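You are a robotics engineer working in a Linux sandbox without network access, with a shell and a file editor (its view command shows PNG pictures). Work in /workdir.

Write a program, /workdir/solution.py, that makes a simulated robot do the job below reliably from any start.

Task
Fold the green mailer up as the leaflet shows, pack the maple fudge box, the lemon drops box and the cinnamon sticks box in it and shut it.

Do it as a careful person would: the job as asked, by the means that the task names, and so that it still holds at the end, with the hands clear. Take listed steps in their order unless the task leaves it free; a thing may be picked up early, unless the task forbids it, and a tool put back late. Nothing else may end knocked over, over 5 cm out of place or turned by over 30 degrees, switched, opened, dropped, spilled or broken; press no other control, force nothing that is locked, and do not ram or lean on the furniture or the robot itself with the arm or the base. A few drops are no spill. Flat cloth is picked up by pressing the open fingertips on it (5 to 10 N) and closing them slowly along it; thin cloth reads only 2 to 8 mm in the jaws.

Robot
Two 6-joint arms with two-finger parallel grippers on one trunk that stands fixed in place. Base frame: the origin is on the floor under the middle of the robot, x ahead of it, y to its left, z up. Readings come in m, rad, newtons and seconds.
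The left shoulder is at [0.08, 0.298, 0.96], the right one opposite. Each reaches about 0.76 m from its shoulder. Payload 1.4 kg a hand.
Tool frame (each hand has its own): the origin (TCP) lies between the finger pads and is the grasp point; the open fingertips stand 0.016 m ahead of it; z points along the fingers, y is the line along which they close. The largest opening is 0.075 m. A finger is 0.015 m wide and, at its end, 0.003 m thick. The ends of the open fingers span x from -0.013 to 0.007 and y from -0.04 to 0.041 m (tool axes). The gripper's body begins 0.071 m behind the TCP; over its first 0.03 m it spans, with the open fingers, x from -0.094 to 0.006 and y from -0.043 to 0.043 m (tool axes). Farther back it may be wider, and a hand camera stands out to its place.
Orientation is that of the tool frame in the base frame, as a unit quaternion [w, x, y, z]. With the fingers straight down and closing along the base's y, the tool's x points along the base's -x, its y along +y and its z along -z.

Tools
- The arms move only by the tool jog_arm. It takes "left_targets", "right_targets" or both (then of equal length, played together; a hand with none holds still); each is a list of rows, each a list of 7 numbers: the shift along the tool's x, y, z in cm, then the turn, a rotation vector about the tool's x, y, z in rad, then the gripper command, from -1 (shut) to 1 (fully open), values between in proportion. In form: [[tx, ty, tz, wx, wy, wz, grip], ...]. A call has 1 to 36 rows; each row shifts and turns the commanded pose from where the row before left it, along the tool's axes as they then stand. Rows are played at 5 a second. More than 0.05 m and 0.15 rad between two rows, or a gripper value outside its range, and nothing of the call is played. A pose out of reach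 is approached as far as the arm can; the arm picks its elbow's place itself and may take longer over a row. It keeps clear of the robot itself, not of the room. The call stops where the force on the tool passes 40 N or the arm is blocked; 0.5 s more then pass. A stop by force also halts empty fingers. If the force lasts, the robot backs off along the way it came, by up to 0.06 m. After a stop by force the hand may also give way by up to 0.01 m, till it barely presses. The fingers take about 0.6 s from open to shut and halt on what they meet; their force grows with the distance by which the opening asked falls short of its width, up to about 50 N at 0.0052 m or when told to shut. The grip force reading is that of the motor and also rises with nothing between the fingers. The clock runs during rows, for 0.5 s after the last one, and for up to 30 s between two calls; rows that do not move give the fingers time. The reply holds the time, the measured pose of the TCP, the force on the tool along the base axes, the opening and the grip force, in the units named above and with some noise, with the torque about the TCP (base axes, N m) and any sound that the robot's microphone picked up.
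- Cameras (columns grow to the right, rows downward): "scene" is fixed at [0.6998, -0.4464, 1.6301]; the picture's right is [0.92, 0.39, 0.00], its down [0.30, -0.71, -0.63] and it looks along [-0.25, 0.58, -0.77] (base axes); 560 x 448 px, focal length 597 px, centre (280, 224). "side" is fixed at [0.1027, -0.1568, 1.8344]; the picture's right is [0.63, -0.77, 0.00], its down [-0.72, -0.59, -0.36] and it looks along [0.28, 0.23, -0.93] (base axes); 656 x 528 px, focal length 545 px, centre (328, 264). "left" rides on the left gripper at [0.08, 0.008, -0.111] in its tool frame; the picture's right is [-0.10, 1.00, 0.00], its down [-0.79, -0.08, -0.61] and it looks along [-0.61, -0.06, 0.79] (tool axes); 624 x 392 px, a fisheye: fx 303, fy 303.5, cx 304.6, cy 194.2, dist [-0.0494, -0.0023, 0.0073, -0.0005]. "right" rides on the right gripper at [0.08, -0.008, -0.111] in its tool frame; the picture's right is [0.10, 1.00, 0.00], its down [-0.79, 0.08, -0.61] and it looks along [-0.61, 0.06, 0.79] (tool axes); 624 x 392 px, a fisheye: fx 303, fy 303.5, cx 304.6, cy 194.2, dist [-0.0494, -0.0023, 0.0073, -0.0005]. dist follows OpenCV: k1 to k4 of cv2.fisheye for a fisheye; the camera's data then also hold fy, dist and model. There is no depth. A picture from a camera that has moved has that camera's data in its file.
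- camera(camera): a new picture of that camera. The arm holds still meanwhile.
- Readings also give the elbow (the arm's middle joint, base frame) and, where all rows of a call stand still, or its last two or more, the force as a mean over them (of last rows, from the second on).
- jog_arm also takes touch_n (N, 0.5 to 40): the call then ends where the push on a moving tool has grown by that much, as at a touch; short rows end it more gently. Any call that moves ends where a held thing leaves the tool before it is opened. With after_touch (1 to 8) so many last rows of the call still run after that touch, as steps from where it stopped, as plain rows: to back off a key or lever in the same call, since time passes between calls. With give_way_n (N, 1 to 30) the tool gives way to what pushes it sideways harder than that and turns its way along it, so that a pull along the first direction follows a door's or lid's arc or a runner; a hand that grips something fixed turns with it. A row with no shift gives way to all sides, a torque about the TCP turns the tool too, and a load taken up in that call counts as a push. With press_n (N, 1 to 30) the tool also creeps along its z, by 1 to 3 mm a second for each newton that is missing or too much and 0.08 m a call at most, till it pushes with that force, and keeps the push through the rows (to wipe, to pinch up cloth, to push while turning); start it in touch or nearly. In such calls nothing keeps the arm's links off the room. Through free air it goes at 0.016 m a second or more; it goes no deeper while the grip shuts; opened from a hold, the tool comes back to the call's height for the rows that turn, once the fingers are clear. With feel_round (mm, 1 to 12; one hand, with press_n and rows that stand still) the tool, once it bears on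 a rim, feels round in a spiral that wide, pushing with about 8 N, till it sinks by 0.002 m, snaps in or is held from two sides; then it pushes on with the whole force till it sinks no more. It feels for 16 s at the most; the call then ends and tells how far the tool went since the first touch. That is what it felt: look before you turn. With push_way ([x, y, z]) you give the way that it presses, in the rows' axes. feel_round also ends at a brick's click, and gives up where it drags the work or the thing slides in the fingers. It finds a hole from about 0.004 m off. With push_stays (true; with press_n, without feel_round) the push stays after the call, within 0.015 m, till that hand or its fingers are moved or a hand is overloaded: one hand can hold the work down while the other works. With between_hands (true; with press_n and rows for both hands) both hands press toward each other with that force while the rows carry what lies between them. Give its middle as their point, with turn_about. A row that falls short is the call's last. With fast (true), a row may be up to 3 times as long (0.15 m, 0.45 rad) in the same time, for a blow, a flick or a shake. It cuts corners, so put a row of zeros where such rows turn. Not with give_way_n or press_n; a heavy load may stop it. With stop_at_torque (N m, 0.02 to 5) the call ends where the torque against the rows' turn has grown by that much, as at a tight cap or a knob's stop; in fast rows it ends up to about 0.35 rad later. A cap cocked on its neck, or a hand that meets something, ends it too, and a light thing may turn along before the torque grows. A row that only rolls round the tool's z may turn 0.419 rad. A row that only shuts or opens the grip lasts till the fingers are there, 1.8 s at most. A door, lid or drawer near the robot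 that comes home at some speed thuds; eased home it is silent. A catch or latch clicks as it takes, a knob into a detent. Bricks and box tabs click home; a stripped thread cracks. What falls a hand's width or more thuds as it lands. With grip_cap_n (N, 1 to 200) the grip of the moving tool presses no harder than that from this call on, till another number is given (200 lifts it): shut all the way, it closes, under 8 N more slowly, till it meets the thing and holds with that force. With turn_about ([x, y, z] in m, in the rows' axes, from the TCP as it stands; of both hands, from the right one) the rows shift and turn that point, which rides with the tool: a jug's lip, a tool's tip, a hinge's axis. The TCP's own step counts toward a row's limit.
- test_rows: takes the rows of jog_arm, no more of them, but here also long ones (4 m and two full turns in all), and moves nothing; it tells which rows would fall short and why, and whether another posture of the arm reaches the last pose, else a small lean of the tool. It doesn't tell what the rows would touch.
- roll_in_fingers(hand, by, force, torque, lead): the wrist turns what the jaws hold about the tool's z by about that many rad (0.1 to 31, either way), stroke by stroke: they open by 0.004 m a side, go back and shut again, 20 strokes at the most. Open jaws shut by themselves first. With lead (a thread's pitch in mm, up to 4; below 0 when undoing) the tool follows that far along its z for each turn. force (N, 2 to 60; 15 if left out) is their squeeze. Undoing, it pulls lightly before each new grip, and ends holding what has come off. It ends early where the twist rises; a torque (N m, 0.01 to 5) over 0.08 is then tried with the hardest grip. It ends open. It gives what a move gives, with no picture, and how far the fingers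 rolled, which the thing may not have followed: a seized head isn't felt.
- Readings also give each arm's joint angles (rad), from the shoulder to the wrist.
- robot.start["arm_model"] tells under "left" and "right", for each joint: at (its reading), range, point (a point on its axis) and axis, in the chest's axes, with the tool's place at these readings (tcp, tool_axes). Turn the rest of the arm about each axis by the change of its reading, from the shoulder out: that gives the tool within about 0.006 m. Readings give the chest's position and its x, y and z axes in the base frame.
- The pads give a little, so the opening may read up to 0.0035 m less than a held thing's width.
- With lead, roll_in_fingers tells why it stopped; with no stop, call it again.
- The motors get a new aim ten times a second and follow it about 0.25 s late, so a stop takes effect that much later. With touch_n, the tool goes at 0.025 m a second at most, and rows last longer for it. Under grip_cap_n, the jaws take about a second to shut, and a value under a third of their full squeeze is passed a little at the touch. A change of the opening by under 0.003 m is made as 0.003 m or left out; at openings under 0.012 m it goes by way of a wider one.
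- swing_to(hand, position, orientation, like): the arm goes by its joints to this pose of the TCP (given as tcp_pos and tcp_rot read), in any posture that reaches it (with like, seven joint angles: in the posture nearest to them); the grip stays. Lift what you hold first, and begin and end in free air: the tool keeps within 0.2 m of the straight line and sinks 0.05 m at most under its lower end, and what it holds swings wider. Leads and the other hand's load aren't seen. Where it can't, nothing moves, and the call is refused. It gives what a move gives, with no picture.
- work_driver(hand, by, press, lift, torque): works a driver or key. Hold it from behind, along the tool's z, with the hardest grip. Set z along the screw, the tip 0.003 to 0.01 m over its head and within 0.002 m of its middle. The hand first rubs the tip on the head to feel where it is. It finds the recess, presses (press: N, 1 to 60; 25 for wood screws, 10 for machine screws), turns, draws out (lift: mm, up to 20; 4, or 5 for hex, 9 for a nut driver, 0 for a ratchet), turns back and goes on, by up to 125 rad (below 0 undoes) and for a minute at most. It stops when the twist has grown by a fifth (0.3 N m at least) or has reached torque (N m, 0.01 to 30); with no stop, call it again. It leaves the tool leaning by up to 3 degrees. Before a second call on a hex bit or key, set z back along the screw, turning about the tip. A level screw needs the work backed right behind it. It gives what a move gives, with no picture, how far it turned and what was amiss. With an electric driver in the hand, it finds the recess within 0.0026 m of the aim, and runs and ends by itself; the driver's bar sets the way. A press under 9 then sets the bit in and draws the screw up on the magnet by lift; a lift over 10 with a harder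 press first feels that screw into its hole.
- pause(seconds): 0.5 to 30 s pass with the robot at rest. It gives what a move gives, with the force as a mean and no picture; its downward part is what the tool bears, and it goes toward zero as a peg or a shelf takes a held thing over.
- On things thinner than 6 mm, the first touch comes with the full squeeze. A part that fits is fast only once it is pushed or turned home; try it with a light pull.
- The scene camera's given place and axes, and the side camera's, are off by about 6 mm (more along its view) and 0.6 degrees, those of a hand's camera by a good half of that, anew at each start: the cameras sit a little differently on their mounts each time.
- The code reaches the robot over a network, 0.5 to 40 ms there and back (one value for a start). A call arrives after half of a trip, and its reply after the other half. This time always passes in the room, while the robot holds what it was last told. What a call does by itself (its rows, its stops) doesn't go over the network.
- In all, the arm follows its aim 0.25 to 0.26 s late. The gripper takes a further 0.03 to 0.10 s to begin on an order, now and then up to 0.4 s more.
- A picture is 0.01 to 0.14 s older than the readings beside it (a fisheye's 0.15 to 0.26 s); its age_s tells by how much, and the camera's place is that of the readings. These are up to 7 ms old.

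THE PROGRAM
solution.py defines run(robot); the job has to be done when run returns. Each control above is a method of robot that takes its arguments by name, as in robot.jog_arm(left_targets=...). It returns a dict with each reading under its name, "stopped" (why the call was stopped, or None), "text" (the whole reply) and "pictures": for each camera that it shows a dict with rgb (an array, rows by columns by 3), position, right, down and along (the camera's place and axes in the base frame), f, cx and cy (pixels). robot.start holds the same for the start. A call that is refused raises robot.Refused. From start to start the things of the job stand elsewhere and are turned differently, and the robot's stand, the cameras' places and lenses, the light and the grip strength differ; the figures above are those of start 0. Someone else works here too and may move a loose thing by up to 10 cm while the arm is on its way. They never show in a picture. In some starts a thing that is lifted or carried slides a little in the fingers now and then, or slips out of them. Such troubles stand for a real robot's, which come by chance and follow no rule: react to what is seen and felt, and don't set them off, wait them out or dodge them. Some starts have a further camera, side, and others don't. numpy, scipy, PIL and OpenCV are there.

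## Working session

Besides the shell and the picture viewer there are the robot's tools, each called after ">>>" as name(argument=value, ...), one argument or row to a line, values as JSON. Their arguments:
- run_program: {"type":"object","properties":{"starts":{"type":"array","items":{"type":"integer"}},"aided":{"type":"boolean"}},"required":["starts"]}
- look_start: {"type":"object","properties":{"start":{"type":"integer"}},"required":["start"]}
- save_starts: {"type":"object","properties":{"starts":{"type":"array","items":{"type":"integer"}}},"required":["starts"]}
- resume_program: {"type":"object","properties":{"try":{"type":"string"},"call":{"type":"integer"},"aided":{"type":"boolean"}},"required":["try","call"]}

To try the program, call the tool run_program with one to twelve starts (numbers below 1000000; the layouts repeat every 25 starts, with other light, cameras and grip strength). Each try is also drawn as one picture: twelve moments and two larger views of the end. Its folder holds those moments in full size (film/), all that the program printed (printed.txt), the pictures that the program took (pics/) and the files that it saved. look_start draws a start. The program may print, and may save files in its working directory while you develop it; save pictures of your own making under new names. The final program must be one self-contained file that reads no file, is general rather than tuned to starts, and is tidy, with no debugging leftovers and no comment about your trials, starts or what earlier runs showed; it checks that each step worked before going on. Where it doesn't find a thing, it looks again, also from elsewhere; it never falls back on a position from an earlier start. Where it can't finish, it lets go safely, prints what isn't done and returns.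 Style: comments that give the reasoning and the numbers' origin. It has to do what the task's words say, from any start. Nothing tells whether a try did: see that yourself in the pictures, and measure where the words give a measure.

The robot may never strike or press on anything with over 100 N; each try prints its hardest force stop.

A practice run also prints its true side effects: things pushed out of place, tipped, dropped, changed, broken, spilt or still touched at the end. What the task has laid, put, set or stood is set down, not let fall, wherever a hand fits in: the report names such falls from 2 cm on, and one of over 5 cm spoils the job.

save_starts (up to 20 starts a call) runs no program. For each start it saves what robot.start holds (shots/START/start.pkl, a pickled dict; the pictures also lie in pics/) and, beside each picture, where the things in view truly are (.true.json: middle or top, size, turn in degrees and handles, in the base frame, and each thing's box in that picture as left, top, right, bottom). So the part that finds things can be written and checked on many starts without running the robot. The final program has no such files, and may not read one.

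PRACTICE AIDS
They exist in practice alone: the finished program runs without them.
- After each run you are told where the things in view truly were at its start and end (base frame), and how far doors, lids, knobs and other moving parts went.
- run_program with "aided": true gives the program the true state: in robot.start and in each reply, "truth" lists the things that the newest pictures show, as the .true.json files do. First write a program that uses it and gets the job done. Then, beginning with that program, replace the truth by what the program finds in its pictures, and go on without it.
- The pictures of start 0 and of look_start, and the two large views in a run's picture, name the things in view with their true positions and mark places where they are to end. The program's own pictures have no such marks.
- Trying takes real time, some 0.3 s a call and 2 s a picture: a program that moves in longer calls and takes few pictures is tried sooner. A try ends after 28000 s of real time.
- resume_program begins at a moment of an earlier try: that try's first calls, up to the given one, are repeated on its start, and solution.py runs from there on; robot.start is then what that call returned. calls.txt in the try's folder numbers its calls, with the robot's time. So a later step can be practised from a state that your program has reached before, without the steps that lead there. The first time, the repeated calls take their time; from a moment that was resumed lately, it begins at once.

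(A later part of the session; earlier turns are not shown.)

```bash
cd /workdir && cat src/g_act.py src/m_hands.py
```

```text
# ------------------------------------------------------------------ acting
class Worker(Body):
    """Moves the arms through the room and plays planned strokes."""

    def __init__(self, robot):
        super().__init__(robot)
        self.room, self.eyes = Room(), Tracker(self.arms)
        self.cameras = list(robot.start['pictures'])
        self.holder = None    # the stroke by which a hand holds the mailer

    @property
    def mailer(self):
        return self.eyes.mailer

    def bulk(self, hand):
        return arm_bulk(hand, self.arms[hand].joints(), self.arms[hand].width)

    def free_hands(self):
        return [other(self.holder.hand)] if self.holder else HANDS

    def travel(self, hand, q, opening=None):
        arm = self.arms[hand]
        opening = arm.opening if opening is None else opening
        if arm.lost:
            self.recover(hand)
        way = route(self.room, hand, inverse(hand, *arm.wanted), q, max(opening, arm.width), self.mailer, self.bulk(other(hand)), arm.carried)
        arm.trim = np.zeros(6)
        if not self.play({hand: [(*forward(hand, x)[:2], opening, NO_FORCE) for x in way]}):
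            raise Failed(f'the {hand} arm was stopped on its way')
        if np.linalg.norm(arm.pose()[0] - arm.wanted[0]) > 0.04:
            self.recover(hand)
            raise Failed(f'the {hand} arm has not arrived')

    def park(self, hand):
        if np.abs(self.arms[hand].q_read - PARK[hand]).max() > 0.2:
            self.travel(hand, PARK[hand])

    def begin(self, stroke):
        """Brings the hand to the first step of a stroke; the other arm makes way if it has to."""
        hand, first = stroke.hand, stroke.steps[0]
        if not self.holder and apart(stroke.bulk(), self.bulk(other(hand))) < 0.06:
            self.park(other(hand))
        self.travel(hand, stroke.joints(first), 0.0 if first.shut else first.opening)

    def path(self, stroke, steps, pace, least=1, evenly=False):
        arm, path, axes = self.arms[stroke.hand], [], turn(stroke.place[2] * Z)
        for step in steps:
            p, R = stroke.pose(step)
            force = axes @ step.force
            wrench = np.r_[force, np.cross(to_room(stroke.place, step.point) - p, force) + axes @ step.torque]
            path += arm.line(p + stroke.shift, R, 0.0 if step.shut else step.opening, wrench, pace, least, path[-1] if path else None, evenly)
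        return path

    def follow(self, stroke, steps, pace=0.008, least=1, **options):
        return self.play({stroke.hand: self.path(stroke, steps, pace, least)}, **options)

    def miss(self, stroke, step):
        """How far the stroke's tool point is from where a step has it, in the base frame."""
        tip = stroke.tip * [1, step.opening / 2, 1]
        (p0, R0), (p1, R1) = self.arms[stroke.hand].pose(), stroke.pose(step)
        return p1 + R1 @ tip - p0 - R0 @ tip

    def settle(self, stroke, step, within=0.002):
        """Brings the tool point home in free air, against the joints' friction."""
        for _ in range(5):
            self.follow(stroke, [step, step])    # the wrist takes a moment longer to come to rest
            if np.linalg.norm(self.miss(stroke, step) + stroke.shift) < within:
                break
            self.arms[stroke.hand].correct(0.6)

    def track(self, stroke, steps, pace=0.006, rows=2, most=1.0, **options):
        """Follows steps in short calls, making up after each for what the load held the arm back."""
        path = self.path(stroke, steps, pace, 1, True)
        for k in range(0, len(path), rows):
            # card that gives way between the jaws counts as a lost load, which is no reason to give up
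            if not self.play({stroke.hand: path[k:k + rows]}, **options) and 'held thing' not in str(self.reply['stopped']):
                return False
            self.arms[stroke.hand].correct(0.6, most)
        return True

    def advance(self, stroke, arc, most=1.0, lag=1.0, **options):
        """Follows a stroke's own steps under load. A hand that is stopped, or held back too far, backs out the way it came."""
        for step in arc:
            went = self.track(stroke, [step], 0.008, most=most, **options)
            self.note('arc', stroke, step)
            if not went or np.linalg.norm(self.miss(stroke, step) + stroke.shift) > lag:
                passed = stroke.steps[:stroke.steps.index(step)]
                nearest = np.argmin([np.linalg.norm(self.miss(stroke, s)) for s in passed])
                self.arms[stroke.hand].trim = np.zeros(6)
                self.follow(stroke, [s.but(force=0 * Z) for s in passed[max(nearest, 1)::-1]], least=2)
                raise Failed('the hand was held up')

    def views(self, cameras):
        if set(cameras) & set(HANDS):
            self.wait(0.5)    # a hand camera's picture is up to 0.26 s old
        self.eyes.follow_arms()
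        return [View(name, self.picture(name), self.arms, self.eyes.state) for name in cameras if name in self.cameras]

    def view_from(self, hands, target, distances, aim=0.3, slant=0.0):
        """Brings a hand's camera to look at a point, so many rad beyond its own fingertips. Gives that hand, if any has room."""
        options = np.tile(spread(-Z, 50, 12, 12), (len(distances), 1, 1))
        sight = turn([0, aim, 0]) @ unit(-LENS * [1, 0, 1])
        tips = LENS * [1, 0, 1] + np.repeat(distances, len(options) // len(distances))[:, None] * sight
        step, strokes = Step(target, FULL_OPEN, self.mailer), []
        for hand in hands:
            effort = 0.0005 * np.abs(inverse(hand, *step.pose(options, tips)) - self.arms[hand].q_read).sum(1)
            job = Job([step], options, tips, effort + slant * (1 + (options @ sight)[:, 2]))
            strokes += best_strokes(self.room, [job], hand, np.zeros(3), self.bulk(other(hand)) if self.holder else None)
        if strokes:
            stroke = max(strokes, key=lambda s: s.score)
            self.begin(stroke)
            return stroke.hand

    def note(self, *a):    #D
        pass    #D


# --------------------------------------------------------------- handiwork
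class Hands(Watcher):
    """How each kind of stroke is played."""

    def grab(self, stroke, force=None):
        """Takes hold of the mailer: by a wall, or by pressing flat card on the table."""
        *before, down = stroke.steps
        self.take(stroke)
        if down.shut:
            self.settle(stroke, before[0].but(point=0.75 * before[0].point + 0.25 * down.point), 0.003)
            self.follow(stroke, before[1:], 0.015)
            self.settle(stroke, before[1])
            self.follow(stroke, [down.but(force=0 * Z)], least=6, grip_cap_n=30)
            most = min(6, most_press(stroke.hand, stroke.joints(down)))
        else:
            self.follow(stroke, [down.but(force=0 * Z, point=down.point + 0.012 * Z)])
            self.settle(stroke, down.but(force=0 * Z, point=down.point + 0.012 * Z), 0.003)
            self.follow(stroke, [down.but(force=0 * Z, point=down.point - 0.002 * Z)])
            q = stroke.joints(down)
            most = min(24, 1.4 * most_press(stroke.hand, q), 2.6 / wrist_lever(stroke.hand, q))    # over 2.6 N m, the wrist counts as blocked
            self.eyes.flatten(down.point)
        self.holder = stroke
        for share in (1, 0.7):
            stroke.shift = -self.miss(stroke, down)
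            if self.follow(stroke, [down.but(force=-share * (most if force is None else force) * Z)], least=4):
                break
        self.note('hold', stroke, down)

    def release(self):
        if self.holder:
            stroke, self.holder = self.holder, None
            *before, down = stroke.steps
            if down.shut:
                self.leave_wall(stroke, down)
            else:
                self.follow(stroke, [down.but(force=0 * Z), *before], least=2)
                self.eyes.unflatten()

    def leave_wall(self, stroke, at):
        arm = self.arms[stroke.hand]
        arm.trim, stroke.shift = np.zeros(6), -self.miss(stroke, at)
        self.follow(stroke, [at.but(force=0 * Z, against=None)], least=2)
        p, R = arm.wanted
        self.move(stroke.hand, p, R, 0.032, least=4)
        self.move(stroke.hand, p + (TABLE + 0.125 - p[2]) * Z, step=0.02)

    def slide(self, stroke, places):
        """Moves the mailer over the table, by a wall or under two pressing fingertips."""
        down, path = stroke.steps[-1], []
        self.grab(stroke, 0 if down.shut else 10)
        step = down.but(force=0 * Z, point=down.point + 0.002 * Z) if down.shut else down.but(force=-10 * Z)
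        for stroke.place in places:
            path += self.path(stroke, [step], 1)[-1:]
        self.play({stroke.hand: path + path[-1:]})
        for _ in range(4):    # friction holds the soft arm back
            if np.linalg.norm(self.miss(stroke, step)[:2]) < 0.006:
                break
            stroke.shift = stroke.shift + 0.8 * self.miss(stroke, step) * [1, 1, 0]
            self.follow(stroke, [step], least=2)
        self.note('slid', stroke, step)
        stroke.shift = -self.miss(stroke, down)
        self.eyes.moved_to(stroke.place + stroke.shift * [1, 1, 0])
        self.release()

    def pinch_edge(self, stroke):
        """Sets one fingertip on the crease and shuts the other on the panel's edge."""
        wide = self.rolled(stroke, 0, FULL_OPEN, 0)
        hover = wide.but(point=wide.point + 0.008 * Z)
        self.take(stroke)
        self.settle(stroke, hover)
        self.aim(stroke)
        self.settle(stroke, hover)
        self.follow(stroke, [wide.but(point=wide.point - 0.003 * Z)], 0.003)
        self.note('touch', stroke, wide)
        stroke.shift = -self.miss(stroke, wide)
        # a torque sets the outer tip on the table for certain, which tells what level is; a smaller one keeps it there
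        self.follow(stroke, [self.rolled(stroke, 0, FULL_OPEN, 18, -0.9)] * 2, least=2)
        hinge, axes = unit(turn_of(stroke.steps[2].swing)), axes_of(stroke.place)
        felt = turn_of(axes.T @ self.arms[stroke.hand].pose()[1] @ stroke.R.T) @ hinge
        print('felt', round(felt / DEG, 1))    #D
        stroke.R = turn(np.clip(felt, -0.07, 0.07) * hinge) @ stroke.R
        stroke.shift = -self.miss(stroke, wide)
        pressed = self.rolled(stroke, 0, FULL_OPEN, 18, -0.3)
        self.follow(stroke, [pressed], least=2)
        self.follow(stroke, [pressed.but(shut=True)], least=7, grip_cap_n=9)

    def rolled(self, stroke, angle, opening, force, torque=0.0, shut=False):
        """The pinch step with the hand rolled about the crease."""
        hinge = unit(turn_of(stroke.steps[2].swing))
        return stroke.steps[1].but(opening=opening, swing=turn(angle * DEG * hinge), force=-force * Z, torque=torque * hinge, shut=shut)

    def roll(self, stroke, press=18):
        """Rolls the pinched panel up, slowly at first, and holds it there while its crease sets."""
        width = self.arms[stroke.hand].width
        self.note('shut', stroke, self.rolled(stroke, 0, width, 0))
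        stroke.shift = -self.miss(stroke, self.rolled(stroke, 0, width, 0))
        arc = [self.rolled(stroke, a, width, np.interp(a, [8, 28], [press, 10]), 0.1, True)
               for a in np.r_[np.arange(2, 16, 2), np.linspace(16, PINCH_ROLL, 10)]]
        for part in (arc[:8], arc[8:]):
            self.follow(stroke, part)
            self.note('rolled', stroke, part[-1])
            if self.arms[stroke.hand].width < width - 0.02:
                stroke.shift = -self.miss(stroke, part[-1])
                opened = part[-1].but(force=0 * Z, torque=0 * Z, shut=False, opening=0.04)
                self.follow(stroke, [opened, opened.but(point=opened.point + 0.04 * Z)], 0.015, 3, grip_cap_n=200)
                raise Failed('the edge has slipped out of the pinch')
        self.wait(4)

    def pinch(self, stroke):
        self.pinch_edge(stroke)
        self.roll(stroke)
        self.follow(stroke, [self.rolled(stroke, PINCH_ROLL, FULL_OPEN, 0)], least=3, grip_cap_n=200)
        self.follow(stroke, stroke.steps[-1:])

    def raise_front(self, stroke):
        """Pinches and rolls until the wall stands so steep that the shutting jaws slide it up and take it by its faces; then folds it over."""
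        arm, (*_, over, away) = self.arms[stroke.hand], stroke.steps
        self.pinch_edge(stroke)
        for k in range(4):
            self.roll(stroke, 12 if k else 18)
            width = arm.width
            slope = np.arccos(min(1, width / 0.069)) / DEG    # of the panel in the jaws
            back, wide = kept(slope + PINCH_ROLL) - slope, min(FULL_OPEN, width + 0.008)
            self.follow(stroke, [self.rolled(stroke, a, width, 10, shut=True) for a in np.linspace(PINCH_ROLL, back, 6)])
            self.follow(stroke, [self.rolled(stroke, back, wide, 10), self.rolled(stroke, 0, wide, 10, 0.1)], least=3)
            goal = arm.width
            while 0 < goal and arm.width < goal + 0.004:
                goal = max(0.0, arm.width - 0.012)
                self.follow(stroke, [self.rolled(stroke, 0, o, 12, 0.1) for o in (arm.width / 2 + goal / 2, goal, goal)])
            if arm.width < 0.008:
                upright, *arc = (self.rolled(stroke, a, CARD, 8, shut=True).but(point=over.point) for a in np.linspace(0, OVER_ROLL, 5))
                self.note('faces', stroke, upright)
                stroke.shift = -self.miss(stroke, upright)
                self.follow(stroke, arc, least=2)
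                self.wait(4)
                self.note('over', stroke, over)
                self.follow(stroke, [*arc[-2::-1], upright])
                break
        self.follow(stroke, [away.but(back=0, opening=max(away.opening, min(FULL_OPEN, arm.width + 0.01)))], least=4, grip_cap_n=200)
        self.follow(stroke, [away.but(opening=arm.opening)], 0.02)

    def bear(self, stroke, arc, most):
        """Follows an arc under load and holds its end for as long as a crease takes to set."""
        arm = self.arms[stroke.hand]
        free = arm.trim
        self.advance(stroke, arc, most)
        for k in range(8):
            self.track(stroke, arc[-1:], most=most)
            self.wait(0.5)
            if k >= 3 and np.linalg.norm(self.miss(stroke, arc[-1])) < 0.004:
                break
        self.note(f'peak{k}', stroke, arc[-1])
        self.wait(2)
        arm.trim = free

    def push(self, stroke, most=1.5):
        _, start, *arc, ease, rest, end, away = stroke.steps
        self.take(stroke)
        self.settle(stroke, start, 0.003)
        self.bear(stroke, arc, most)
        self.follow(stroke, [ease, rest, end])
        self.follow(stroke, [away], 0.02)

    def swing(self, stroke, most=1.0):
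        _, start, grip, *arc, ease, rest, opened, away = stroke.steps
        self.take(stroke)
        self.settle(stroke, start, 0.003)
        self.follow(stroke, [grip], least=5, grip_cap_n=200)
        self.note('grip', stroke, grip)
        self.bear(stroke, arc, most)
        self.follow(stroke, [ease, rest])
        self.follow(stroke, [opened, away], least=4)

    def push_over(self, stroke):
        self.push(stroke, 2.5)    # near flat, a wall takes about 0.9 N m

    def swing_over(self, stroke):
        self.swing(stroke, 2.5)

    def nudge(self, stroke):
        _, start, *arc, end, away = stroke.steps
        self.take(stroke)
        self.settle(stroke, start, 0.003)
        self.advance(stroke, arc)
        self.note('nudged', stroke, arc[-1])
        self.follow(stroke, [end, away], 0.012)

    def feel_table(self, stroke, step):
        """Touches the table under a step, and corrects the stroke's height by what was felt."""
        arm = self.arms[stroke.hand]
        self.follow(stroke, [step.but(point=step.point + (TABLE - 0.002 - step.point[2]) * Z, force=-3 * Z)], least=4)
        stroke.shift = (finger_points(*arm.pose(), arm.width)[:, 2].min() - TABLE) * Z
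        print('table', stroke.shift[2].round(4))    #D

    def roll_strip(self, stroke):
        """Rolls a side strip up over the ears and presses it home; its two tabs click."""
        _, start, *arc, _ = stroke.steps
        self.take(stroke)
        self.follow(stroke, [start])
        if self.room.inland(to_room(stroke.place, start.point)) > 0.02:
            self.feel_table(stroke, start)
        self.settle(stroke, start)
        self.advance(stroke, arc, grip_cap_n=40)
        shut, clicks, arm = arc[-1].but(shut=True), self.clicks, self.arms[stroke.hand]
        for _ in range(5):
            self.follow(stroke, [shut], least=6, grip_cap_n=40)
            self.note('shut', stroke, shut)
            if arm.width < WALL - 0.004:
                break
            if arm.width < WALL + 0.002:
                self.follow(stroke, [shut], least=2, grip_cap_n=14)
                # sliding down in a light grip, the inner finger drags the tabs into their slots
                for depth in np.arange(0.006, 0.03, 0.003):
                    if not self.track(stroke, [shut.but(point=shut.point - depth * Z)], most=2) or self.clicks >= clicks + 2:
                        break
                self.note(f'down{depth*1000:.0f} clicks {self.clicks-clicks}', stroke, shut)
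                if self.clicks >= clicks + 2:
                    break
            arm.trim = np.zeros(6)
            self.follow(stroke, [arc[-3].but(point=arc[-3].point - 0.008 * Z)], least=5)
            self.track(stroke, arc[-2:], 0.008, grip_cap_n=40)
        self.leave_wall(stroke, shut)

    def shut(self, stroke):
        _, start, *arc, away = stroke.steps
        arm = self.arms[stroke.hand]
        self.take(stroke)
        self.settle(stroke, start, 0.003)
        free = arm.trim
        self.advance(stroke, arc, lag=0.02)
        self.wait(4)
        self.note('pressed', stroke, arc[-1])
        arm.trim = free
        self.follow(stroke, [away])

    def lift_box(self, stroke, box):
        above, low = stroke.steps
        arm = self.arms[stroke.hand]
        self.begin(stroke)
        self.aim_at(box, stroke)
        self.settle(stroke, low.but(point=low.point + 0.02 * Z))
        self.follow(stroke, [low.but(point=low.point - (GRIP_HEIGHT + 0.003) * Z, force=-2 * Z)], 0.004)
        self.note('touch', stroke, low)
        stroke.shift = (finger_points(*arm.pose(), arm.width)[:, 2].min() - box.bottom) * Z
        self.settle(stroke, low)
        self.follow(stroke, [low.but(shut=True)], least=6, grip_cap_n=20)
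        self.note('shut', stroke, low)
        held = abs(arm.width - box.width) < 0.006
        self.follow(stroke, [low.but(shut=held)] * (1 if held else 3) + [above.but(shut=held)], 0.012)
        self.holds(arm, box)
        arm.carried = box.points @ stroke.R + stroke.tip
        del self.room.blocks[box.name]

    def holds(self, arm, box):
        if abs(arm.width - box.width) > 0.006:
            raise Failed('it is not in the jaws')

    def unload(self, stroke, box):
        """After trouble, a box that is still in the jaws goes back to where this stroke took it."""
        arm = self.arms[stroke.hand]
        if arm.carried is not None and abs(arm.width - box.width) < 0.006:
            stroke.shift = np.zeros(3)
            self.set_box(stroke, box)
        elif arm.carried is not None:
            p, R = arm.pose()
            box.place, arm.carried = np.r_[p[:2], box.place[2]], None

    def set_box(self, stroke, box):
        arm, free = self.arms[stroke.hand], stroke.steps
        *above, low = stroke.steps = [step.but(shut=True) for step in free]
        self.begin(stroke)
        if low.mailer:
            self.aim(stroke)
        self.settle(stroke, above[0])
        self.holds(arm, box)
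        self.track(stroke, [*above[1:], low.but(point=low.point + 0.006 * Z)], 0.01, 3)
        self.follow(stroke, [low.but(point=low.point - 0.004 * Z, force=-2 * Z)], 0.004, 3)
        self.note('down', stroke, low)
        stroke.shift, arm.trim, arm.carried = -self.miss(stroke, low), np.zeros(6), None
        self.follow(stroke, [low], least=2)
        self.follow(stroke, [free[-1]], least=4)
        self.follow(stroke, free[-2::-1], 0.012)
        self.put(box, np.r_[to_room(stroke.place, low.point)[:2], stroke.place[2]], low.point[2])
```

```bash
cd /workdir && cat src/h_jobs.py; grep -v CKPT runs/060_start8/notes.txt | cut -c1-170 | head -150
```

```text
# ------------------------------------------------------- the folding strokes
# A crease keeps two thirds of what it was bent beyond 16 degrees, once it has been held
# there for a few seconds. So a wall that is to stand upright is folded nearly flat.
def kept(peak):
    return 0.665 * (peak - 16)


SHUT_TIP = TIP * Z
PINCH_ROLL, OVER_ROLL = 50, 46    # as far as the hand can roll before it meets the table, open and shut


def from_upright(options):
    return np.arccos(np.clip(-options[:, 2, 2], -1, 1)) / DEG


def finger_tips(options, way):
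    """Tool points on the tip of that finger which lies in a given direction."""
    return np.sign(options[:, :, 1] @ way)[:, None] * Y + TIP * Z


def lowest_corner(options):
    return 0.005 * np.clip(-20 * options[:, 2, :1], -1, 1) * X


def pinch_jobs(m, name, spots, touch):
    """One fingertip stands on a crease, the other takes the panel's edge; the hand then rolls about the crease."""
    way, hinge = PANELS[name].way, PANELS[name].axis
    options = turn(-hinge * 2.3 * DEG) @ family(way, (-8, 0, 8), [0])    # the outer tip is lower by the card's thickness
    tips = finger_tips(options, -way) + lowest_corner(options)
    jobs = []
    for x, y in spots:
        anchor = m.at(x, y, 3)
        steps = [Step(anchor, 0.068, m.bent({name: a}), touch, swing=turn(hinge * a * DEG), force=-Z) for a in (0, PINCH_ROLL / 2, PINCH_ROLL)]
        if name == 'front':    # it ends between the shut jaws, and is folded on from there
            steps += [Step(anchor - 0.002 * way, CARD, m.bent({name: 90 + OVER_ROLL}), touch, swing=turn(hinge * OVER_ROLL * DEG), force=-Z),
                      Step(anchor - 0.006 * way, 0.04, m.bent({name: 80}), touch, back=0.085)]
        else:
            steps += [Step(anchor + 0.03 * Z - 0.02 * way, FULL_OPEN, m.bent({name: kept(PINCH_ROLL)}), swing=steps[-1].swing)]
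        jobs.append(Job([Step(anchor + 0.025 * Z, FULL_OPEN, m), *steps], options, tips, 0.0003 * np.abs(options[:, :, 2] @ hinge) / DEG))
    return jobs


LEVEL_TIPS = np.concatenate([family(turn(a * DEG * Z) @ X, range(-40, 41, 10), [0]) for a in range(0, 180, 15)])


def press_jobs(m, spots):
    """Both fingertips press a flat part of the card on the table."""
    flat = [name for name in PANELS if m.face(name)[2] > 0.99 and m.on(name, *1000 * PANELS[name].middle)[2] < TABLE + 0.008]
    return [Job([Step(m.at(x, y, 50), 0.07, m), Step(m.at(x, y, 3), 0.07, m, (*flat, 'table'), force=-Z)],
                LEVEL_TIPS, SHUT_TIP + lowest_corner(LEVEL_TIPS), 0.00005 * from_upright(LEVEL_TIPS)) for x, y in spots]


def hold_jobs(m, s):
    """The far end of a side strip is out of the other hand's way."""
    return press_jobs(m.bent({'inner L': 0, 'inner R': 0, 'top L': 0, 'top R': 0}), [(s * 200, 0), (s * 190, 15)])


def pushing(m, name, x, y, opening=0.0, touch=(), **more):
    """The fingertip on a panel's outer face, but never in the table."""
    point = np.maximum(m.on(name, x, y, -1.5), [-9, -9, TABLE + 0.006])
    return Step(point, opening, m, (name, 'table', *touch), (PANELS[name], *m.frames[name]), **more)


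def gripping(m, name, x, y, opening=CARD, **more):
    """The jaws on both faces of a panel; the options are given as on the flat blank."""
    return Step(m.on(name, x, y), opening, m, (name,), swing=m.frames[name][0], shut=opening == CARD, **more)


def back_jobs(m, peak):
    """The lid covers the back wall from behind, so a wing serves as the handle that swings both over."""
    jobs, now = [], m.angle('back')
    for (side, s), (first, last) in itertools.product(SIDES.items(), ((20, -12), (35, -20))):
        wing = 'wing ' + side

        def at(a, bend, opening=CARD, **more):
            return gripping(m.bent({'back': a, 'lid': np.interp(a, [now, 60], [m.angle('lid'), -20]), wing: bend}), wing, s * 130, 193, opening, **more)
        start, end = at(now, first, 0.07).but(mailer=m), gripping(m.bent({'back': kept(peak)}), wing, s * 130, 193, 0.07)
        arc = [at(a, np.interp(a, [50, 120], [first, last])) for a in np.linspace(now, peak, 9)]
        steps = [start.but(back=0.05, touch=()), start, *arc, at((peak + kept(peak)) / 2, last / 2), end.but(opening=CARD, shut=True), end, end.but(back=0.05)]
        options = np.array([tool_axes(turn(s * a * DEG * Z) @ (-s * X), way * Z) for a in range(-10, 51, 10) for way in (1, -1)])
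        jobs.append(Job(steps, options, 0 * Z, 0.0001 * (first - 20)))
    return jobs


def lid_jobs(m, peak, slope=92):
    """From above, the grip on a wing can bear down hard enough to fold the back wall nearly flat."""
    jobs, now, rest = [], m.angle('back'), kept(peak)
    for side, s in SIDES.items():
        wing = 'wing ' + side

        def at(a, opening=CARD, force=0):
            return gripping(m.bent({'back': a, 'lid': slope - a, wing: 0}), wing, s * 104, 210, opening, force=-force * unit([s * 0.15, 0, 1]))
        start = at(now, 0.07).but(point=m.on(wing, s * 104, 210), mailer=m)
        arc = [at(a, force=np.interp(a, [95, peak], [0, 12])) for a in np.linspace(now, peak, 8)]
        after = m.bent({'back': rest, 'lid': -kept(peak - slope)})
        end = at(rest, 0.07).but(point=at(rest).point + 0.012 * Y, mailer=after)
        steps = [start.but(back=0.04, touch=()), start, start.but(opening=CARD, shut=True), *arc, at((peak + rest) / 2, force=6), at(rest), end,
                 end.but(point=end.point + s * 0.03 * X, back=0.03, touch=())]
        options = np.array([tool_axes(turn(s * a * DEG * Z) @ (-s * X), way * Z) for a in range(55, 81, 5) for way in (1, -1)])
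        jobs.append(Job(steps, options, 0 * Z, 0.01 * np.abs(options[:, 0, 2])))
    return jobs


def hand_axes(along, camera, s=1):
    """An orientation given for the mailer's right side by the way of the fingers and of the camera; s = -1 mirrors it."""
    along, camera = np.array([along, camera]) * [s, 1, 1]
    return tool_axes(along, np.cross(along, camera))


LEANS = np.array([turn(np.array(v) * 9 * DEG) for v in itertools.product((0, -1, 1), repeat=3)])


def push_job(m, name, peak, keys, spare=16, openings=0.0, touch=()):
    """A fingertip pushes a panel over from its outer face and lets it come back.

    Keys give, for some angles of the panel, the spot on it and the hand's orientation."""
    now, rest = m.angle(name), kept(peak)
    angles, xs, ys, axes = zip(*keys)
    orientation = Slerp(angles, Rotation.from_matrix(axes))

    def at(a):
        x, y, opening = (np.interp(a, angles, np.broadcast_to(values, len(keys))) for values in (xs, ys, openings))
        return pushing(m.bent({name: a}), name, x, y, opening, touch, swing=orientation(np.clip(a, angles[0], angles[-1])).as_matrix())
    start, end = at(now - spare).but(mailer=m, touch=touch), at(rest - spare).but(mailer=m.bent({name: rest}), touch=touch)
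    arc = [at(a) for a in np.linspace(now, peak, 2 + int((peak - now) / 20))]
    steps = [start.but(back=0.045), start, *arc, at((peak + rest) / 2), at(rest), end, end.but(back=0.045)]
    tip = SHUT_TIP - np.sign(axes[0][:, 1] @ m.face(name)) * Y
    lowest = np.min([finger_points(*step.pose(LEANS, tip), step.opening)[..., 2].min(-1) for step in arc], 0)
    scraping = 2 * np.maximum(TABLE + 0.009 - lowest, 0)    # a finger that slides on the table jams
    return Job(steps, LEANS, tip, 0.008 * Rotation.from_matrix(LEANS).magnitude() + scraping, tip_first=arc[-1:])


def front_jobs(m, peak):
    return [push_job(m, 'front', peak, [(a, s * 68, -112, hand_axes([-0.12, 0.1, -0.98], X, s)) for a in (0, 180)]) for s in SIDES.values()]


def ear_jobs(m, name, peak):
    """At first an ear is pushed low down: a higher push tips its wall in, and the ear then jams on the flat strip."""
    s, touch = SIDES[name[-1]], ('floor', 'table', 'outer ' + name[-1])
    m = m.bent({name: min(m.angle(name), -10)})    # a second push comes the same way as the first
    if name.startswith('front'):
        keys = [(-50, 85, [-0.3, 0, -0.95]), (-10, 67, [-0.45, 0.3, -0.84]), (60, 67, [-0.55, 0.3, -0.78]), (110, 88, [-0.62, 0.1, -0.78]),
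                (150, 88, [-0.65, -0.13, -0.75])]
        return [push_job(m, name, peak, [(a, s * 129, -y, hand_axes(along, s * X, s)) for a, y, along in keys], 20, 0.0, touch)]
    # the wing hangs over a back ear: one finger of the open hand reaches in under it
    keys = [(-50, 85, [-0.54, -0.11, -0.83], [-0.72, -0.42, 0.53]), (-10, 67, [-0.38, -0.15, -0.91], [-0.88, -0.22, 0.4]),
            (60, 67, [-0.38, -0.1, -0.92], [-0.88, -0.22, 0.4]), (110, 88, [-0.32, 0.3, -0.9], [-0.8, -0.58, 0.1]),
            (150, 88, [-0.26, 0.59, -0.77], [-0.65, -0.69, -0.31])]
    return [push_job(m, name, peak, [(a, s * 129, y, hand_axes(along, camera, s)) for a, y, along, camera in keys], 20, (0.05, 0.05, 0.05, 0.038, 0.026), touch)]


def nudge_jobs(m, wall):
    """Brings a wall back against the stop that its ears make, from wherever friction has left it."""
    if wall == 'front':
        name, spot, axes = wall, (-60, -112), hand_axes([0.05, 0.1, -1], X)
        states = [{wall: a} for a in (m.angle(wall) - 14, 88, 99)]
    else:
        name, spot, axes = 'wing L', (-130, 185), hand_axes([0.3, 0.1, -0.95], [0.6, -0.8, 0.1])
        states = [{wall: a, 'lid': m.angle('lid') + b} for a, b in ((m.angle(wall) - 8, -5), (88, 4), (91, 22))]
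    start, *arc = (pushing(m.bent(state), name, *spot, swing=axes) for state in states)
    start = start.but(mailer=m, touch=())
    return [Job([start.but(back=0.04), start, *arc, start, start.but(back=0.04)], LEANS, SHUT_TIP, 0.008 * Rotation.from_matrix(LEANS).magnitude())]


def strip_jobs(m, side):
    """One finger raises a side strip and tips its inner wall over; the other then comes down outside the outer wall."""
    s, (outer, top, inner) = SIDES[side], (f'{part} {side}' for part in ('outer', 'top', 'inner'))
    ears, strip = {f'{wall} ear {side}': 90 for wall in ('front', 'back')}, (outer, top, inner)
    now, jobs = m.angle(inner) + m.angle(top), []
    options, low = family(X, range(-30, 31, 10), [0]), np.clip(70 * np.sin(now * DEG) - 2, 5, 7)
    tips = finger_tips(options, -s * X)
    for y, tilt in itertools.product((-15, 0, 15), (0, 12)):
        arc = []
        for a, b, r, opening, lean in ((12, 40, 222, 0, 42), (28, 44, 219, 0, 38), (55, 46, 212, 0.035, 28), (80, 48, 206, FULL_OPEN, 12), (91, 52, 204, FULL_OPEN, tilt / 2),
                                       (91, 75, 204, FULL_OPEN, 0), (91, 100, 207, FULL_OPEN, 0), (90, 125, 212, FULL_OPEN, 0), (89, 140, 215, 0.06, 0),
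                                       (89, 158, 212, 0.048, 0), (90, 176, 208, 0.036, 0), (90, 180, 205, WALL, 0)):
            bent = m.bent({**ears, outer: a, top: b / 2, inner: b / 2})
            arc.append(pushing(bent, inner, s * r, y, opening, (*strip, *ears), swing=turn(s * Y * max(lean, tilt) * DEG)))
        # the fingertip goes in under the inner wall's edge, clear of the table, on which it would jam
        wedge = [Step(m.at(s * x, y, z), 0, m.bent({inner: b, top: 0}), ('table', inner), None, arc[0].swing)
                 for x, z, b in ((256, low, now), (234, low, max(now, 25)), (222, 14, 40), (214, 32, 55))]
        steps = [Step(wedge[0].point + 0.04 * Z, 0, m, swing=arc[0].swing), *wedge, *arc,
                 Step(arc[-1].point + [-s * 0.01, 0, 0.065], 0.03, arc[-1].mailer)]
        jobs.append(Job(steps, options, tips, 0.00005 * from_upright(options) + 0.002 * (tilt > 0)))
    return jobs


def wall_jobs(m, side):
    """The jaws take a finished side wall from above: the mailer's best handle."""
    strip = [f'{part} {side}' for part in ('outer', 'top', 'inner', 'front ear', 'back ear')]
    options = family(X, range(-40, 41, 10), [0])
    jobs = []
    for y in (0, -25, -40):
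        down = Step(m.at(SIDES[side] * 90, y, 50), WALL, m, strip, force=-Z, shut=True)
        around = down.but(opening=0.035, force=0 * Z, shut=False)
        jobs.append(Job([around.but(point=down.point + 0.06 * Z, touch=()), around, down], options, 0 * Z, 0.00005 * from_upright(options)))
    return jobs
survey 3.72 [np.float64(2.17), np.float64(2.82), np.float64(3.93)]
   look 20 left 1  [2 -2 -5] [0 2 0] 
   look 23 left 1  [-3 -1 -1] [0 2 0] 
   look 26 left 1  [1 -1 0] [0 2 0] 
fingers left True
   look 30 right 1  [-6 5 4] [-2 -2 -1] 
   look 33 right 1  [3 -1 -2] [-2 -2 -1] 
   look 36 right 1  [0 4 1] [-3 -3 -1] 
fingers right True
relocate [0.398 0.183] -45 []
--- front raise_front left 2
   look 40 left 1  [-2 -2 0] [-2 -3 -1] 
   look 45 left 1  [0 -2 0] [-1 -3 -1] 
  47 touch: off [-1 0 1] w 74.8 F [0 -1 7] Ft [-3 1 0]  moved [-1 3 1]
felt 0.5
  50 shut: off [1 0 -1] w 70.7 F [1 -3 20] Ft [-3 0 0]  moved [-1 3 1]
  51 rolled: off [2 1 0] w 67.8 F [-2 -3 16] Ft [-4 0 0] front=16 moved [-1 3 1]
  52 rolled: off [0 2 0] w 67.5 F [-2 -3 12] Ft [-4 -2 0] front=50 moved [-1 3 1]
  57 shut: off [0 -4 0] rot [-3 0 1] w 63.5 F [-4 -6 17] Ft [-4 0 0] front=20
  58 rolled: off [1 -2 1] w 63.5 F [-2 -2 14] Ft [-4 0 0] front=34 moved [-1 2 1]
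  59 rolled: off [0 0 2] w 62.9 F [-2 -3 14] Ft [-4 -2 0] front=68 moved [-1 2 1]
  64 shut: off [2 -5 0] w 57.0 F [-2 -5 15] Ft [-4 0 0] front=34
  65 rolled: off [3 2 -1] w 47.8 F [-2 -1 12] Ft [-4 0 0] front=59
  66 rolled: off [2 8 -9] rot [3 0 0] w 26.5 F [-1 0 12] Ft [-4 -2 0] front=111 moved [-1 -2 1]
While folding the front: the edge has slipped out of the pinch.
   71 see0 361/480 ?? ['front 106'] [-4 0 -1] front:93>106 back:4>-1 feL:0>-5 | front=93 back=4 lid~-5 TILT9
   74 see1 430/557 ?? ['front 106'] [-5 -3 0] front:55>106 | front=55 back=-0
   77 see2 322/432 ?? ['front 64'] [-5 -4 0] front:55>64 | 
relocate [0.367 0.187] -91 ['left']
   look 80 left 1  [0 -3 1] [-5 -4 0] 
  86 hold: off [1 5 2] w 2.4 F [-3 -4 5] Ft [3 0 -1] front=62 moved [2 10 -1]
  87 slid: off [-2 3 1] w 2.4 F [2 1 -1]  moved [-29 -22 -48]
   94 see0 717/733 [] [-2 -2 -1]  | front=55
--- inner L pinch left 12
   look 97 left 1  [0 -2 -1] [-2 -2 -1] 
   look 101 left 1  [-1 2 -1] [-2 -2 -1] 
  104 touch: off [2 0 1] w 75.1 F [0 -1 5] Ft [2 -3 0] lid=0 moved [-2 2 1]
felt 0.1
  107 shut: off [2 0 -1] w 71.0 F [-2 0 22] Ft [2 -3 0]  moved [-2 2 1]
  108 rolled: off [2 1 0] w 70.5 F [-1 4 14] Ft [1 -3 0] topL=5 innerL=12 moved [-2 2 1]
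  109 rolled: off [4 3 -2] w 65.1 F [-2 -4 12] Ft [0 -3 0] innerL=44 moved [0 2 1]
   116 see0 497/505 ['inner L 20'] [-1 -2 -1]  | topL=-1 innerL=21
--- inner R pinch left 12
   look 119 left 1  [1 0 -3] [-1 -2 -1] 
   look 122 left 1  [1 0 -1] [-1 -2 -1] 
  128 touch: off [3 1 0] w 75.1 F [1 1 4] Ft [-4 -5 0]  moved [-2 1 1]
felt -2.0
  131 shut: off [2 2 -2] w 68.3 F [-5 -5 19] Ft [-5 -6 0]  moved [-2 1 1]
  132 rolled: off [1 2 0] w 67.8 F [4 4 14] Ft [-3 -4 0] topR=3 innerR=15 moved [-2 1 1]
  133 rolled: off [0 2 0] w 64.8 F [3 2 9] Ft [-1 -4 1] topR=7 innerR=45 moved [-3 2 1]
   140 see0 504/513 ['inner R 22'] [-2 -2 -1]  | topR=-1 innerR=21
relocate [0.383 0.202] -91 ['left']
   look 143 left 1  [1 0 1] [-2 -2 -1] 
  148 hold: off [2 3 0] w 2.4 F [-3 -3 2]  moved [-1 2 0]
  149 slid: off [2 3 -1] w 2.4 F [3 1 -2]  moved [-21 1 0]
   156 see0 696/712 [] [-1 -2 -1]  | 
--- back pinch left 9
   look 159 left 1  [-1 -1 -3] [-1 -2 -1] 
   look 162 left 1  [0 2 -1] [-1 -2 -1] 
  168 touch: off [3 6 1] w 75.1 F [1 1 2] Ft [-3 -6 1]  moved [-2 1 1]
felt 0.5
  171 shut: off [1 16 -3] w 52.9 F [-1 -2 19] Ft [-3 -7 1]  moved [-2 2 1]
  172 rolled: off [0 6 -4] w 26.5 F [2 2 11] Ft [-2 -4 2]  moved [-1 3 1]
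While folding the back: the edge has slipped out of the pinch.
   177 see0 586/594 ['back 0'] [-2 -2 -1]  | 
--- back pinch left 9
   look 180 left 1  [1 -1 -1] [-2 -2 -1] 
   look 183 left 1  [1 2 -1] [-2 -2 -1] 
  188 touch: off [2 5 4] w 75.1 F [0 1 2] Ft [-2 -4 2]  moved [-2 2 1]
felt -0.1
  191 shut: off [1 12 -3] w 62.1 F [1 -4 18] Ft [-2 -4 2]  moved [-2 6 2]
  192 rolled: off [2 10 -1] w 62.1 F [2 5 11] Ft [-1 -3 3] back=16 moved [-2 6 2]
  193 rolled: off [2 8 -2] w 61.8 F [0 1 10] Ft [-1 -2 4] back=49 beR=-6 moved [-2 4 2]
   200 see0 555/570 ['back 19'] [-2 -2 -1]  | back=19 beR=0 TILT19
   look 204 left 1  [-4 1 -1] [-1 -3 -1] 
  lag left 78 [-0.01 0.1 0.04 -0.12 0.26 0.01]
  208 hold: off [-1 0 -3] w 69.7 F [-1 -1 24] topL=-6 innerL=7 moved [-2 -1 1]
--- back swing right 1
   look 211 right 1  [-5 3 3] [-2 -5 -1] innerL:7>0
  217 grip: off [0 -3 -3] w 2.2 F [3 -9 5] Ft [-13 39 -6] back=16 lid=3 wingR=21 moved [-5 2 1]
  219 arc: off [-1 -2 -9] w 2.2 F [-5 11 -4] Ft [-5 14 -2] back=23 innerL=5 moved [-5 2 1]
  221 arc: off [-1 2 -4] w 2.2 F [-4 10 -4] Ft [-1 4 0] back=33 outerL=-3 topL=-4 innerL=7 moved [-5 1 1]
  223 arc: off [1 7 -2] w 2.2 F [-5 9 -5] Ft [3 -4 2] back=42 lid=1 outerL=-6 innerL=10 wingR=16 moved [-5 0 0]
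  225 arc: off [3 5 -1] w 2.2 F [-3 9 -4] back=54 wingR=9 moved [-4 -5 -1]
  227 arc: off [3 6 0] w 2.2 F [-3 9 -5] Ft [0 -3 2] back=68 outerL=-4 innerL=8 wingR=2 moved [-3 -5 -1]
  229 arc: off [3 2 3] w 2.2 F [0 8 -4] back~85 lid=-2 wingR=-4 moved [-3 -5 -1]
  231 arc: off [2 3 5] w 2.2 F [1 7 -3] Ft [-3 -5 4] back~99 wingR=-10 moved [-3 -5 -1]
  233 arc: off [1 -1 7] w 2.2 F [5 6 0] Ft [-3 -4 -1] back~114 lid=-5 wingR=-14 moved [-3 -5 -1]
  249 peak7: off [-2 -5 2] w 2.2 F [7 -1 11] Ft [-8 1 -7] back~118 lid=-8 outerL=-0 innerL=5 moved [-3 -5 -1]
   256 see0 382/422 ['back 63'] [-2 -2 -1] innerL:5>0 | back~64 lid=0 wingR=-1
   look 261 right 1  [4 3 -1] [-3 -3 -1] 
  lag right 133 [0 0.11 0.05 0.28 -0.04 -0.01]
Stopped: stopped in row 4 (right hand): the arm was blocked (hand on something 
  lag right 94 [-0.01 0.08 0.03 0.2 -0.04 0.03]
  266 hold: off [-1 -1 -3] w 69.9 F [-1 -2 15] topL~-2 innerL~12 topR=-6 innerR=7 moved [-3 3 1]
--- back swing_over left 8
   look 269 left 1  [-2 -3 -2] [-3 -4 0] innerR:7>0
  272 grip: off [3 -10 -1] w 2.2 F [-1 -3 2] back=48 lid=41 wingL=4 outerR=-4 moved [-3 12 -2]
  275 arc: off [2 6 2] w 2.2 F [0 7 3] Ft [0 3 -1] back=66 lid=28 outerR=-3 moved [-3 12 -2]
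  277 arc: off [2 7 1] w 2.2 F [0 8 1] back=77 lid=18 moved [-3 12 -2]
  279 arc: off [0 7 0] w 2.2 F [0 9 1] Ft [0 -3 0] back=83 lid=11 wingL=1 outerR=-1 moved [-4 6 -1]
  281 arc: off [0 7 1] w 2.2 F [0 8 2] Ft [0 -5 -1] back=91 lid=4 innerR=5 moved [-5 4 0]
  283 arc: off [-2 -3 1] w 2.2 F [1 7 6] back~112 lid=-18 moved [-5 4 0]
  285 arc: off [-1 -7 -2] w 2.2 F [0 6 6] back~130 lid=-36 moved [-5 4 0]
  287 arc: off [-1 -3 1] w 2.2 F [0 4 11] Ft [0 -1 -3] back~139 lid=-44 beL=-4 beR=-4 moved [-5 4 0]
  289 arc: off [0 -1 6] w 2.2 F [-3 2 25] Ft [3 -6 -9] back~144 lid=-50 beL=-14 beR=-14 moved [-5 4 0]
  305 peak7: off [-1 -2 -6] w 2.2 F [1 -1 4] Ft [-1 3 3] back~158 lid=-66 beL=-68 beR=-68 moved [-5 4 0]
   312 see0 530/578 ['back 91'] [-2 -3 -1] beR:-40>-35 innerR:5>0 | front~53 back~91 lid=-31 beL=-40 beR=-40
--- front push_over left 10
   look 315 left 1  [0 1 2] [-1 -3 -1] beR:-40>-35 innerR:5>0
  318 arc: off [-1 -3 -2] F [0 -4 -1] Ft [3 0 0]  moved [-3 1 1]
  320 arc: off [-2 -5 0] F [0 -6 1] front=62 moved [-3 1 1]
  322 arc: off [-2 -6 -1] F [0 -6 2] front=80 moved [-3 1 1]
  324 arc: off [-1 -5 -1] F [-1 -7 1] front=97 moved [-3 1 1]
  326 arc: off [0 -6 -1] F [0 -8 2] front=115 moved [-3 1 1]
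  328 arc: off [-1 -2 0] F [0 -7 4] front=135 moved [-4 3 0]
  330 arc: off [0 -5 8] F [1 -13 14] Ft [1 5 -10] front=142 feL=-7 feR=-7 moved [-3 5 0]
  338 peak3: off [0 1 -1] F [2 -7 19] Ft [0 4 -17] front=154 feL=-46 feR=-46 moved [-4 5 0]
   345 see0 476/545 ['front 92'] [-1 -3 -1] beR:-40>-36 | front=93 feL=-32 feR=-32
--- back ear L push left -2
   look 349 left 1  [1 0 -2] [-1 -2 -1] beR:-40>-36 innerR:4>0
  354 arc: off [1 0 1] w 50.5 F [-4 9 -2] Ft [3 -4 1]  moved [-2 1 1]
  355 arc: off [3 0 4] w 50.5 F [-2 8 -2] beL=-24 moved [-2 1 1]
  356 arc: off [0 5 0] w 50.5 F [-2 7 -2] beL=-9 moved [-2 1 1]
  357 arc: off [-3 4 -2] w 50.5 F [-2 8 -2] Ft [3 -7 1] beL=5 moved [-2 1 1]
  358 arc: off [-5 3 -3] w 50.5 F [-3 6 -2] Ft [4 -7 2] beL=26 moved [-2 1 1]
  359 arc: off [-6 4 -1] w 50.5 F [-4 6 -2] Ft [7 -11 2] beL=39 moved [-2 1 1]
  360 arc: off [-1 -2 2] w 46.2 F [-4 4 -2] Ft [6 -8 1] beL=70 moved [-2 1 1]
  362 arc: off [-1 -4 -1] w 43.2 F [-3 3 -2] Ft [4 -3 0] back~88 beL=92 moved [-2 1 1]
  364 arc: off [-1 1 1] w 37.0 F [-4 3 -2] Ft [5 -3 0] back=82 beL=108 moved [-2 1 1]
  366 arc: off [3 -1 0] w 31.1 F [-2 4 -3] Ft [3 -4 1] back=80 beL=128 moved [-2 1 1]
  368 arc: off [0 -2 0] w 24.8 F [-2 1 2] Ft [3 -3 0] back=77 beL=140 moved [-2 1 1]
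  376 peak3: off [0 0 1] w 24.8 F [2 -2 2] beL=142 outerR=-2 moved [-2 1 1]
   383 see0 441/498 ['back ear L 85'] [-2 -1 -1] innerR:6>0 | beL=83
--- front ear L push left 6
   look 386 left 1  [0 2 3] [-1 -1 -1] innerR:6>0
  390 arc: off [0 -2 0] F [1 -1 3] Ft [3 0 0] 
  392 arc: off [0 -1 0] F [0 0 3] Ft [2 2 -3] feL=-18
  393 arc: off [3 -1 -1] F [4 -3 2] Ft [3 1 -2] feL=1
  394 arc: off [1 0 0] F [1 -4 1] feL=17
  395 arc: off [-1 -3 -1] F [2 -6 2] Ft [1 3 -1] feL=32
  396 arc: off [-2 -1 -1] F [0 -5 2] Ft [3 1 -1] feL=54
  397 arc: off [-1 10 2] rot [3 1 0] F [1 -6 2] feL=75
  398 arc: off [-3 4 -1] F [1 -4 1] feL=88
  399 arc: off [-1 4 0] F [2 -5 2] front=88 feL=108
  400 arc: off [-1 2 0] F [1 -5 2] front=84 feL=126
  401 arc: off [0 0 2] F [2 -4 2] Ft [3 -1 0] front=80 feL=142
  409 peak3: off [2 0 0] F [-1 1 0] Ft [3 -3 0] front=77
   416 see0 532/582 ['front ear L 85'] [-2 -1 -1] innerR:6>-0 | feL=84
--- back nudge left 10
```

```bash
cd /workdir && for s in 0 4 17 23; do echo == $s; awk '/--- back pinch/{p=1} /--- back swing/{p=0} p' runs/060_start$s/notes.txt | grep -v "CKPT\|look\|Stopped\|lag" | cut -c1-130 | head -60; done
```

```text
== 0
--- back pinch left 9
  158 touch: off [1 1 0] w 74.8 F [-1 1 4]  moved [-2 12 -1]
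felt 0.1
  161 shut: off [3 4 -3] w 67.5 F [-2 -4 20]  moved [-1 15 0]
  162 rolled: off [3 3 -1] w 67.1 F [0 4 13] back=13 beR=11 moved [-1 15 0]
  163 rolled: off [3 -6 -10] w 39.8 F [-1 -1 11] back=4 beR=0 TILT4 moved [-1 13 0]
While folding the back: the edge has slipped out of the pinch.
   168 see0 508/522 ['back 4'] [-13 0 1]  |  TILT4
--- back pinch left 9
  178 touch: off [-1 -2 0] w 74.8 F [0 1 4] Ft [-1 -4 0]  TILT2 moved [-1 13 -1]
felt -0.2
  181 shut: off [0 -3 -3] w 71.5 F [1 3 22] Ft [-1 -4 0]  moved [-2 14 -1]
  182 rolled: off [0 -1 -1] w 68.4 F [0 5 13] Ft [-1 -3 0] back=20 beR=7 moved [-2 14 -1]
  183 rolled: off [1 -6 -3] w 63.6 F [0 -1 15] Ft [-1 -3 0] back=48 beR=10 moved [-2 10 -1]
   190 see0 521/540 ['back 19'] [-13 -1 1]  | back=19 beR=-0 TILT19
  198 hold: off [-6 -1 -4] w 69.5 F [2 -1 26] topL=-6 innerL=7 moved [-2 9 -1]
== 4
--- back pinch left 9
  196 touch: off [2 1 0] w 75.0 F [-2 1 4]  moved [2 2 0]
felt 0.1
  199 shut: off [0 5 -4] w 66.1 F [3 4 23]  moved [3 4 1]
  200 rolled: off [1 4 -1] w 65.8 F [3 4 14] back=13 beR=12 moved [3 4 1]
  201 rolled: off [1 3 -2] w 63.3 F [0 1 11] back=44 beR=18 moved [3 4 0]
   208 see0 468/480 ['back 17'] [-3 3 0]  | back=17 beR=5 TILT17
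  219 hold: off [-3 -1 16] rot [-2 4 -1] w 69.6 F [3 3 34] Ft [6 -12 -12] innerL=20 TILT3 moved [2 2 0]
== 17
--- back pinch left 9
  146 touch: off [-1 0 0] w 74.4 F [-1 -3 5] Ft [-1 -3 0]  moved [10 11 -1]
felt -0.0
  149 shut: off [-1 3 -4] w 68.5 F [2 0 22] Ft [-1 -3 0]  moved [11 13 0]
  150 rolled: off [-1 2 -2] w 68.2 F [2 4 14] back=13 beR=11 moved [11 12 0]
  151 rolled: off [-3 -5 -9] w 45.0 F [0 -2 13] back=5 beR=0 TILT5 moved [11 11 0]
While folding the back: the edge has slipped out of the pinch.
   156 see0 515/529 ['back 5'] [-10 10 1]  |  TILT5
--- back pinch left 9
  168 touch: off [1 1 0] w 74.7 F [0 1 3] Ft [-1 -3 1]  TILT5 moved [10 10 -1]
felt 0.3
  171 shut: off [2 0 -4] w 67.3 F [1 2 20] Ft [-1 -3 1]  moved [10 10 -1]
  172 rolled: off [2 -1 -2] w 66.7 F [2 4 11] Ft [0 -3 1] back=21 beR=7 moved [10 10 -1]
  173 rolled: off [2 -4 -3] w 63.5 F [0 -1 15] back=54 moved [11 8 -1]
   180 see0 522/553 ['back 19'] [-10 10 1]  | back=19 beR=1 innerR=20 TILT19
  188 hold: off [-4 1 -3] w 69.8 F [1 -3 26] topL=-6 innerL=7 moved [10 7 -1]
== 23
--- back pinch left 9
  177 touch: off [3 4 3] w 75.1 F [-1 0 3] Ft [5 11 2]  moved [-3 0 1]
felt 0.1
  180 shut: off [2 7 -2] w 65.5 F [-2 -4 21] Ft [6 11 2]  moved [-2 2 2]
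  181 rolled: off [3 8 -1] w 63.3 F [2 5 11] Ft [5 8 2] back=12 beR=7 moved [-2 2 2]
  182 rolled: off [3 3 -4] rot [-20 0 1] w 38.9 F [0 -1 0] back=0 beR=-0 moved [-1 3 2]
While folding the back: the edge has slipped out of the pinch.
   187 see0 526/544 ['back 0'] [-1 -3 -1]  | 
--- back pinch left 9
  197 touch: off [0 2 0] w 75.1 F [-1 -1 4] Ft [2 6 0]  moved [-4 0 1]
felt -0.6
  200 shut: off [0 9 -2] w 63.6 F [-1 -8 20] Ft [2 6 0]  moved [-2 3 2]
  201 rolled: off [0 4 -4] w 34.0 F [-1 -1 -1] beR=4 moved [-2 9 3]
While folding the back: the edge has slipped out of the pinch.
   206 see0 559/569 ['back 0'] [0 -3 -1]  | beR=0
--- back pinch left 9
  214 touch: off [1 1 0] w 75.1 F [1 2 4]  moved [-3 0 1]
felt -0.3
  217 shut: off [1 5 -2] w 66.6 F [-1 -5 19]  moved [-3 2 2]
  218 rolled: off [2 4 -1] w 66.2 F [2 4 14] back=12 beR=12 moved [-3 2 2]
  219 rolled: off [0 -5 -12] w 35.2 F [0 1 9] back=1 beR=1 moved [-3 2 2]
While folding the back: the edge has slipped out of the pinch.
   224 see0 539/554 ['back 1'] [0 -3 -1]  | 
--- back pinch left 9
  236 touch: off [2 2 0] w 75.1 F [1 -1 3]  moved [-3 0 1]
felt -0.1
  239 shut: off [2 7 -2] w 64.0 F [1 3 20]  moved [-2 2 1]
  240 rolled: off [3 6 -1] w 63.3 F [2 4 13] back=15 beR=5 moved [-2 2 1]
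  241 rolled: off [-1 -2 -6] rot [-19 0 1] w 32.9 F [0 -1 0] back=1 beR=0 moved [-2 3 2]
While folding the back: the edge has slipped out of the pinch.
   246 see0 538/557 ['back 1'] [1 -3 -1]  | 
--- back pinch left 9
  262 touch: off [2 5 0] w 74.7 F [0 0 3] Ft [-2 -3 0]  moved [-3 0 1]
felt -0.1
  265 shut: off [2 11 -4] w 61.4 F [-1 -8 19] Ft [-2 -3 0]  moved [-2 3 2]
  266 rolled: off [1 6 -5] w 44.0 F [1 2 13]  TILT2 moved [-1 5 3]
  267 rolled: off [-8 -7 -24] rot [-4 2 0] F [0 1 7]  TILT2 moved [-1 7 4]
While folding the back: the edge has slipped out of the pinch.
   272 see0 539/552 ['back 2'] [0 -3 -1]  |  TILT2
--- back pinch left 9
  280 touch: off [0 -1 1] w 74.7 F [0 -2 5]  TILT2 moved [-4 0 1]
felt -0.7
  283 shut: off [0 5 -2] w 66.2 F [-1 -8 19]  moved [-3 2 2]
  284 rolled: off [0 5 -1] w 63.6 F [2 4 12] back=14 beR=7 moved [-3 2 2]
  285 rolled: off [0 5 -2] w 52.5 F [0 0 0] back=12 beR=2 TILT12 moved [-4 4 0]
   292 see0 537/553 ['back 12'] [1 -3 -1]  |  TILT12
  300 hold: off [-4 0 -2] w 69.9 F [0 0 27] topL=-6 innerL=7 moved [-4 -2 1]
```

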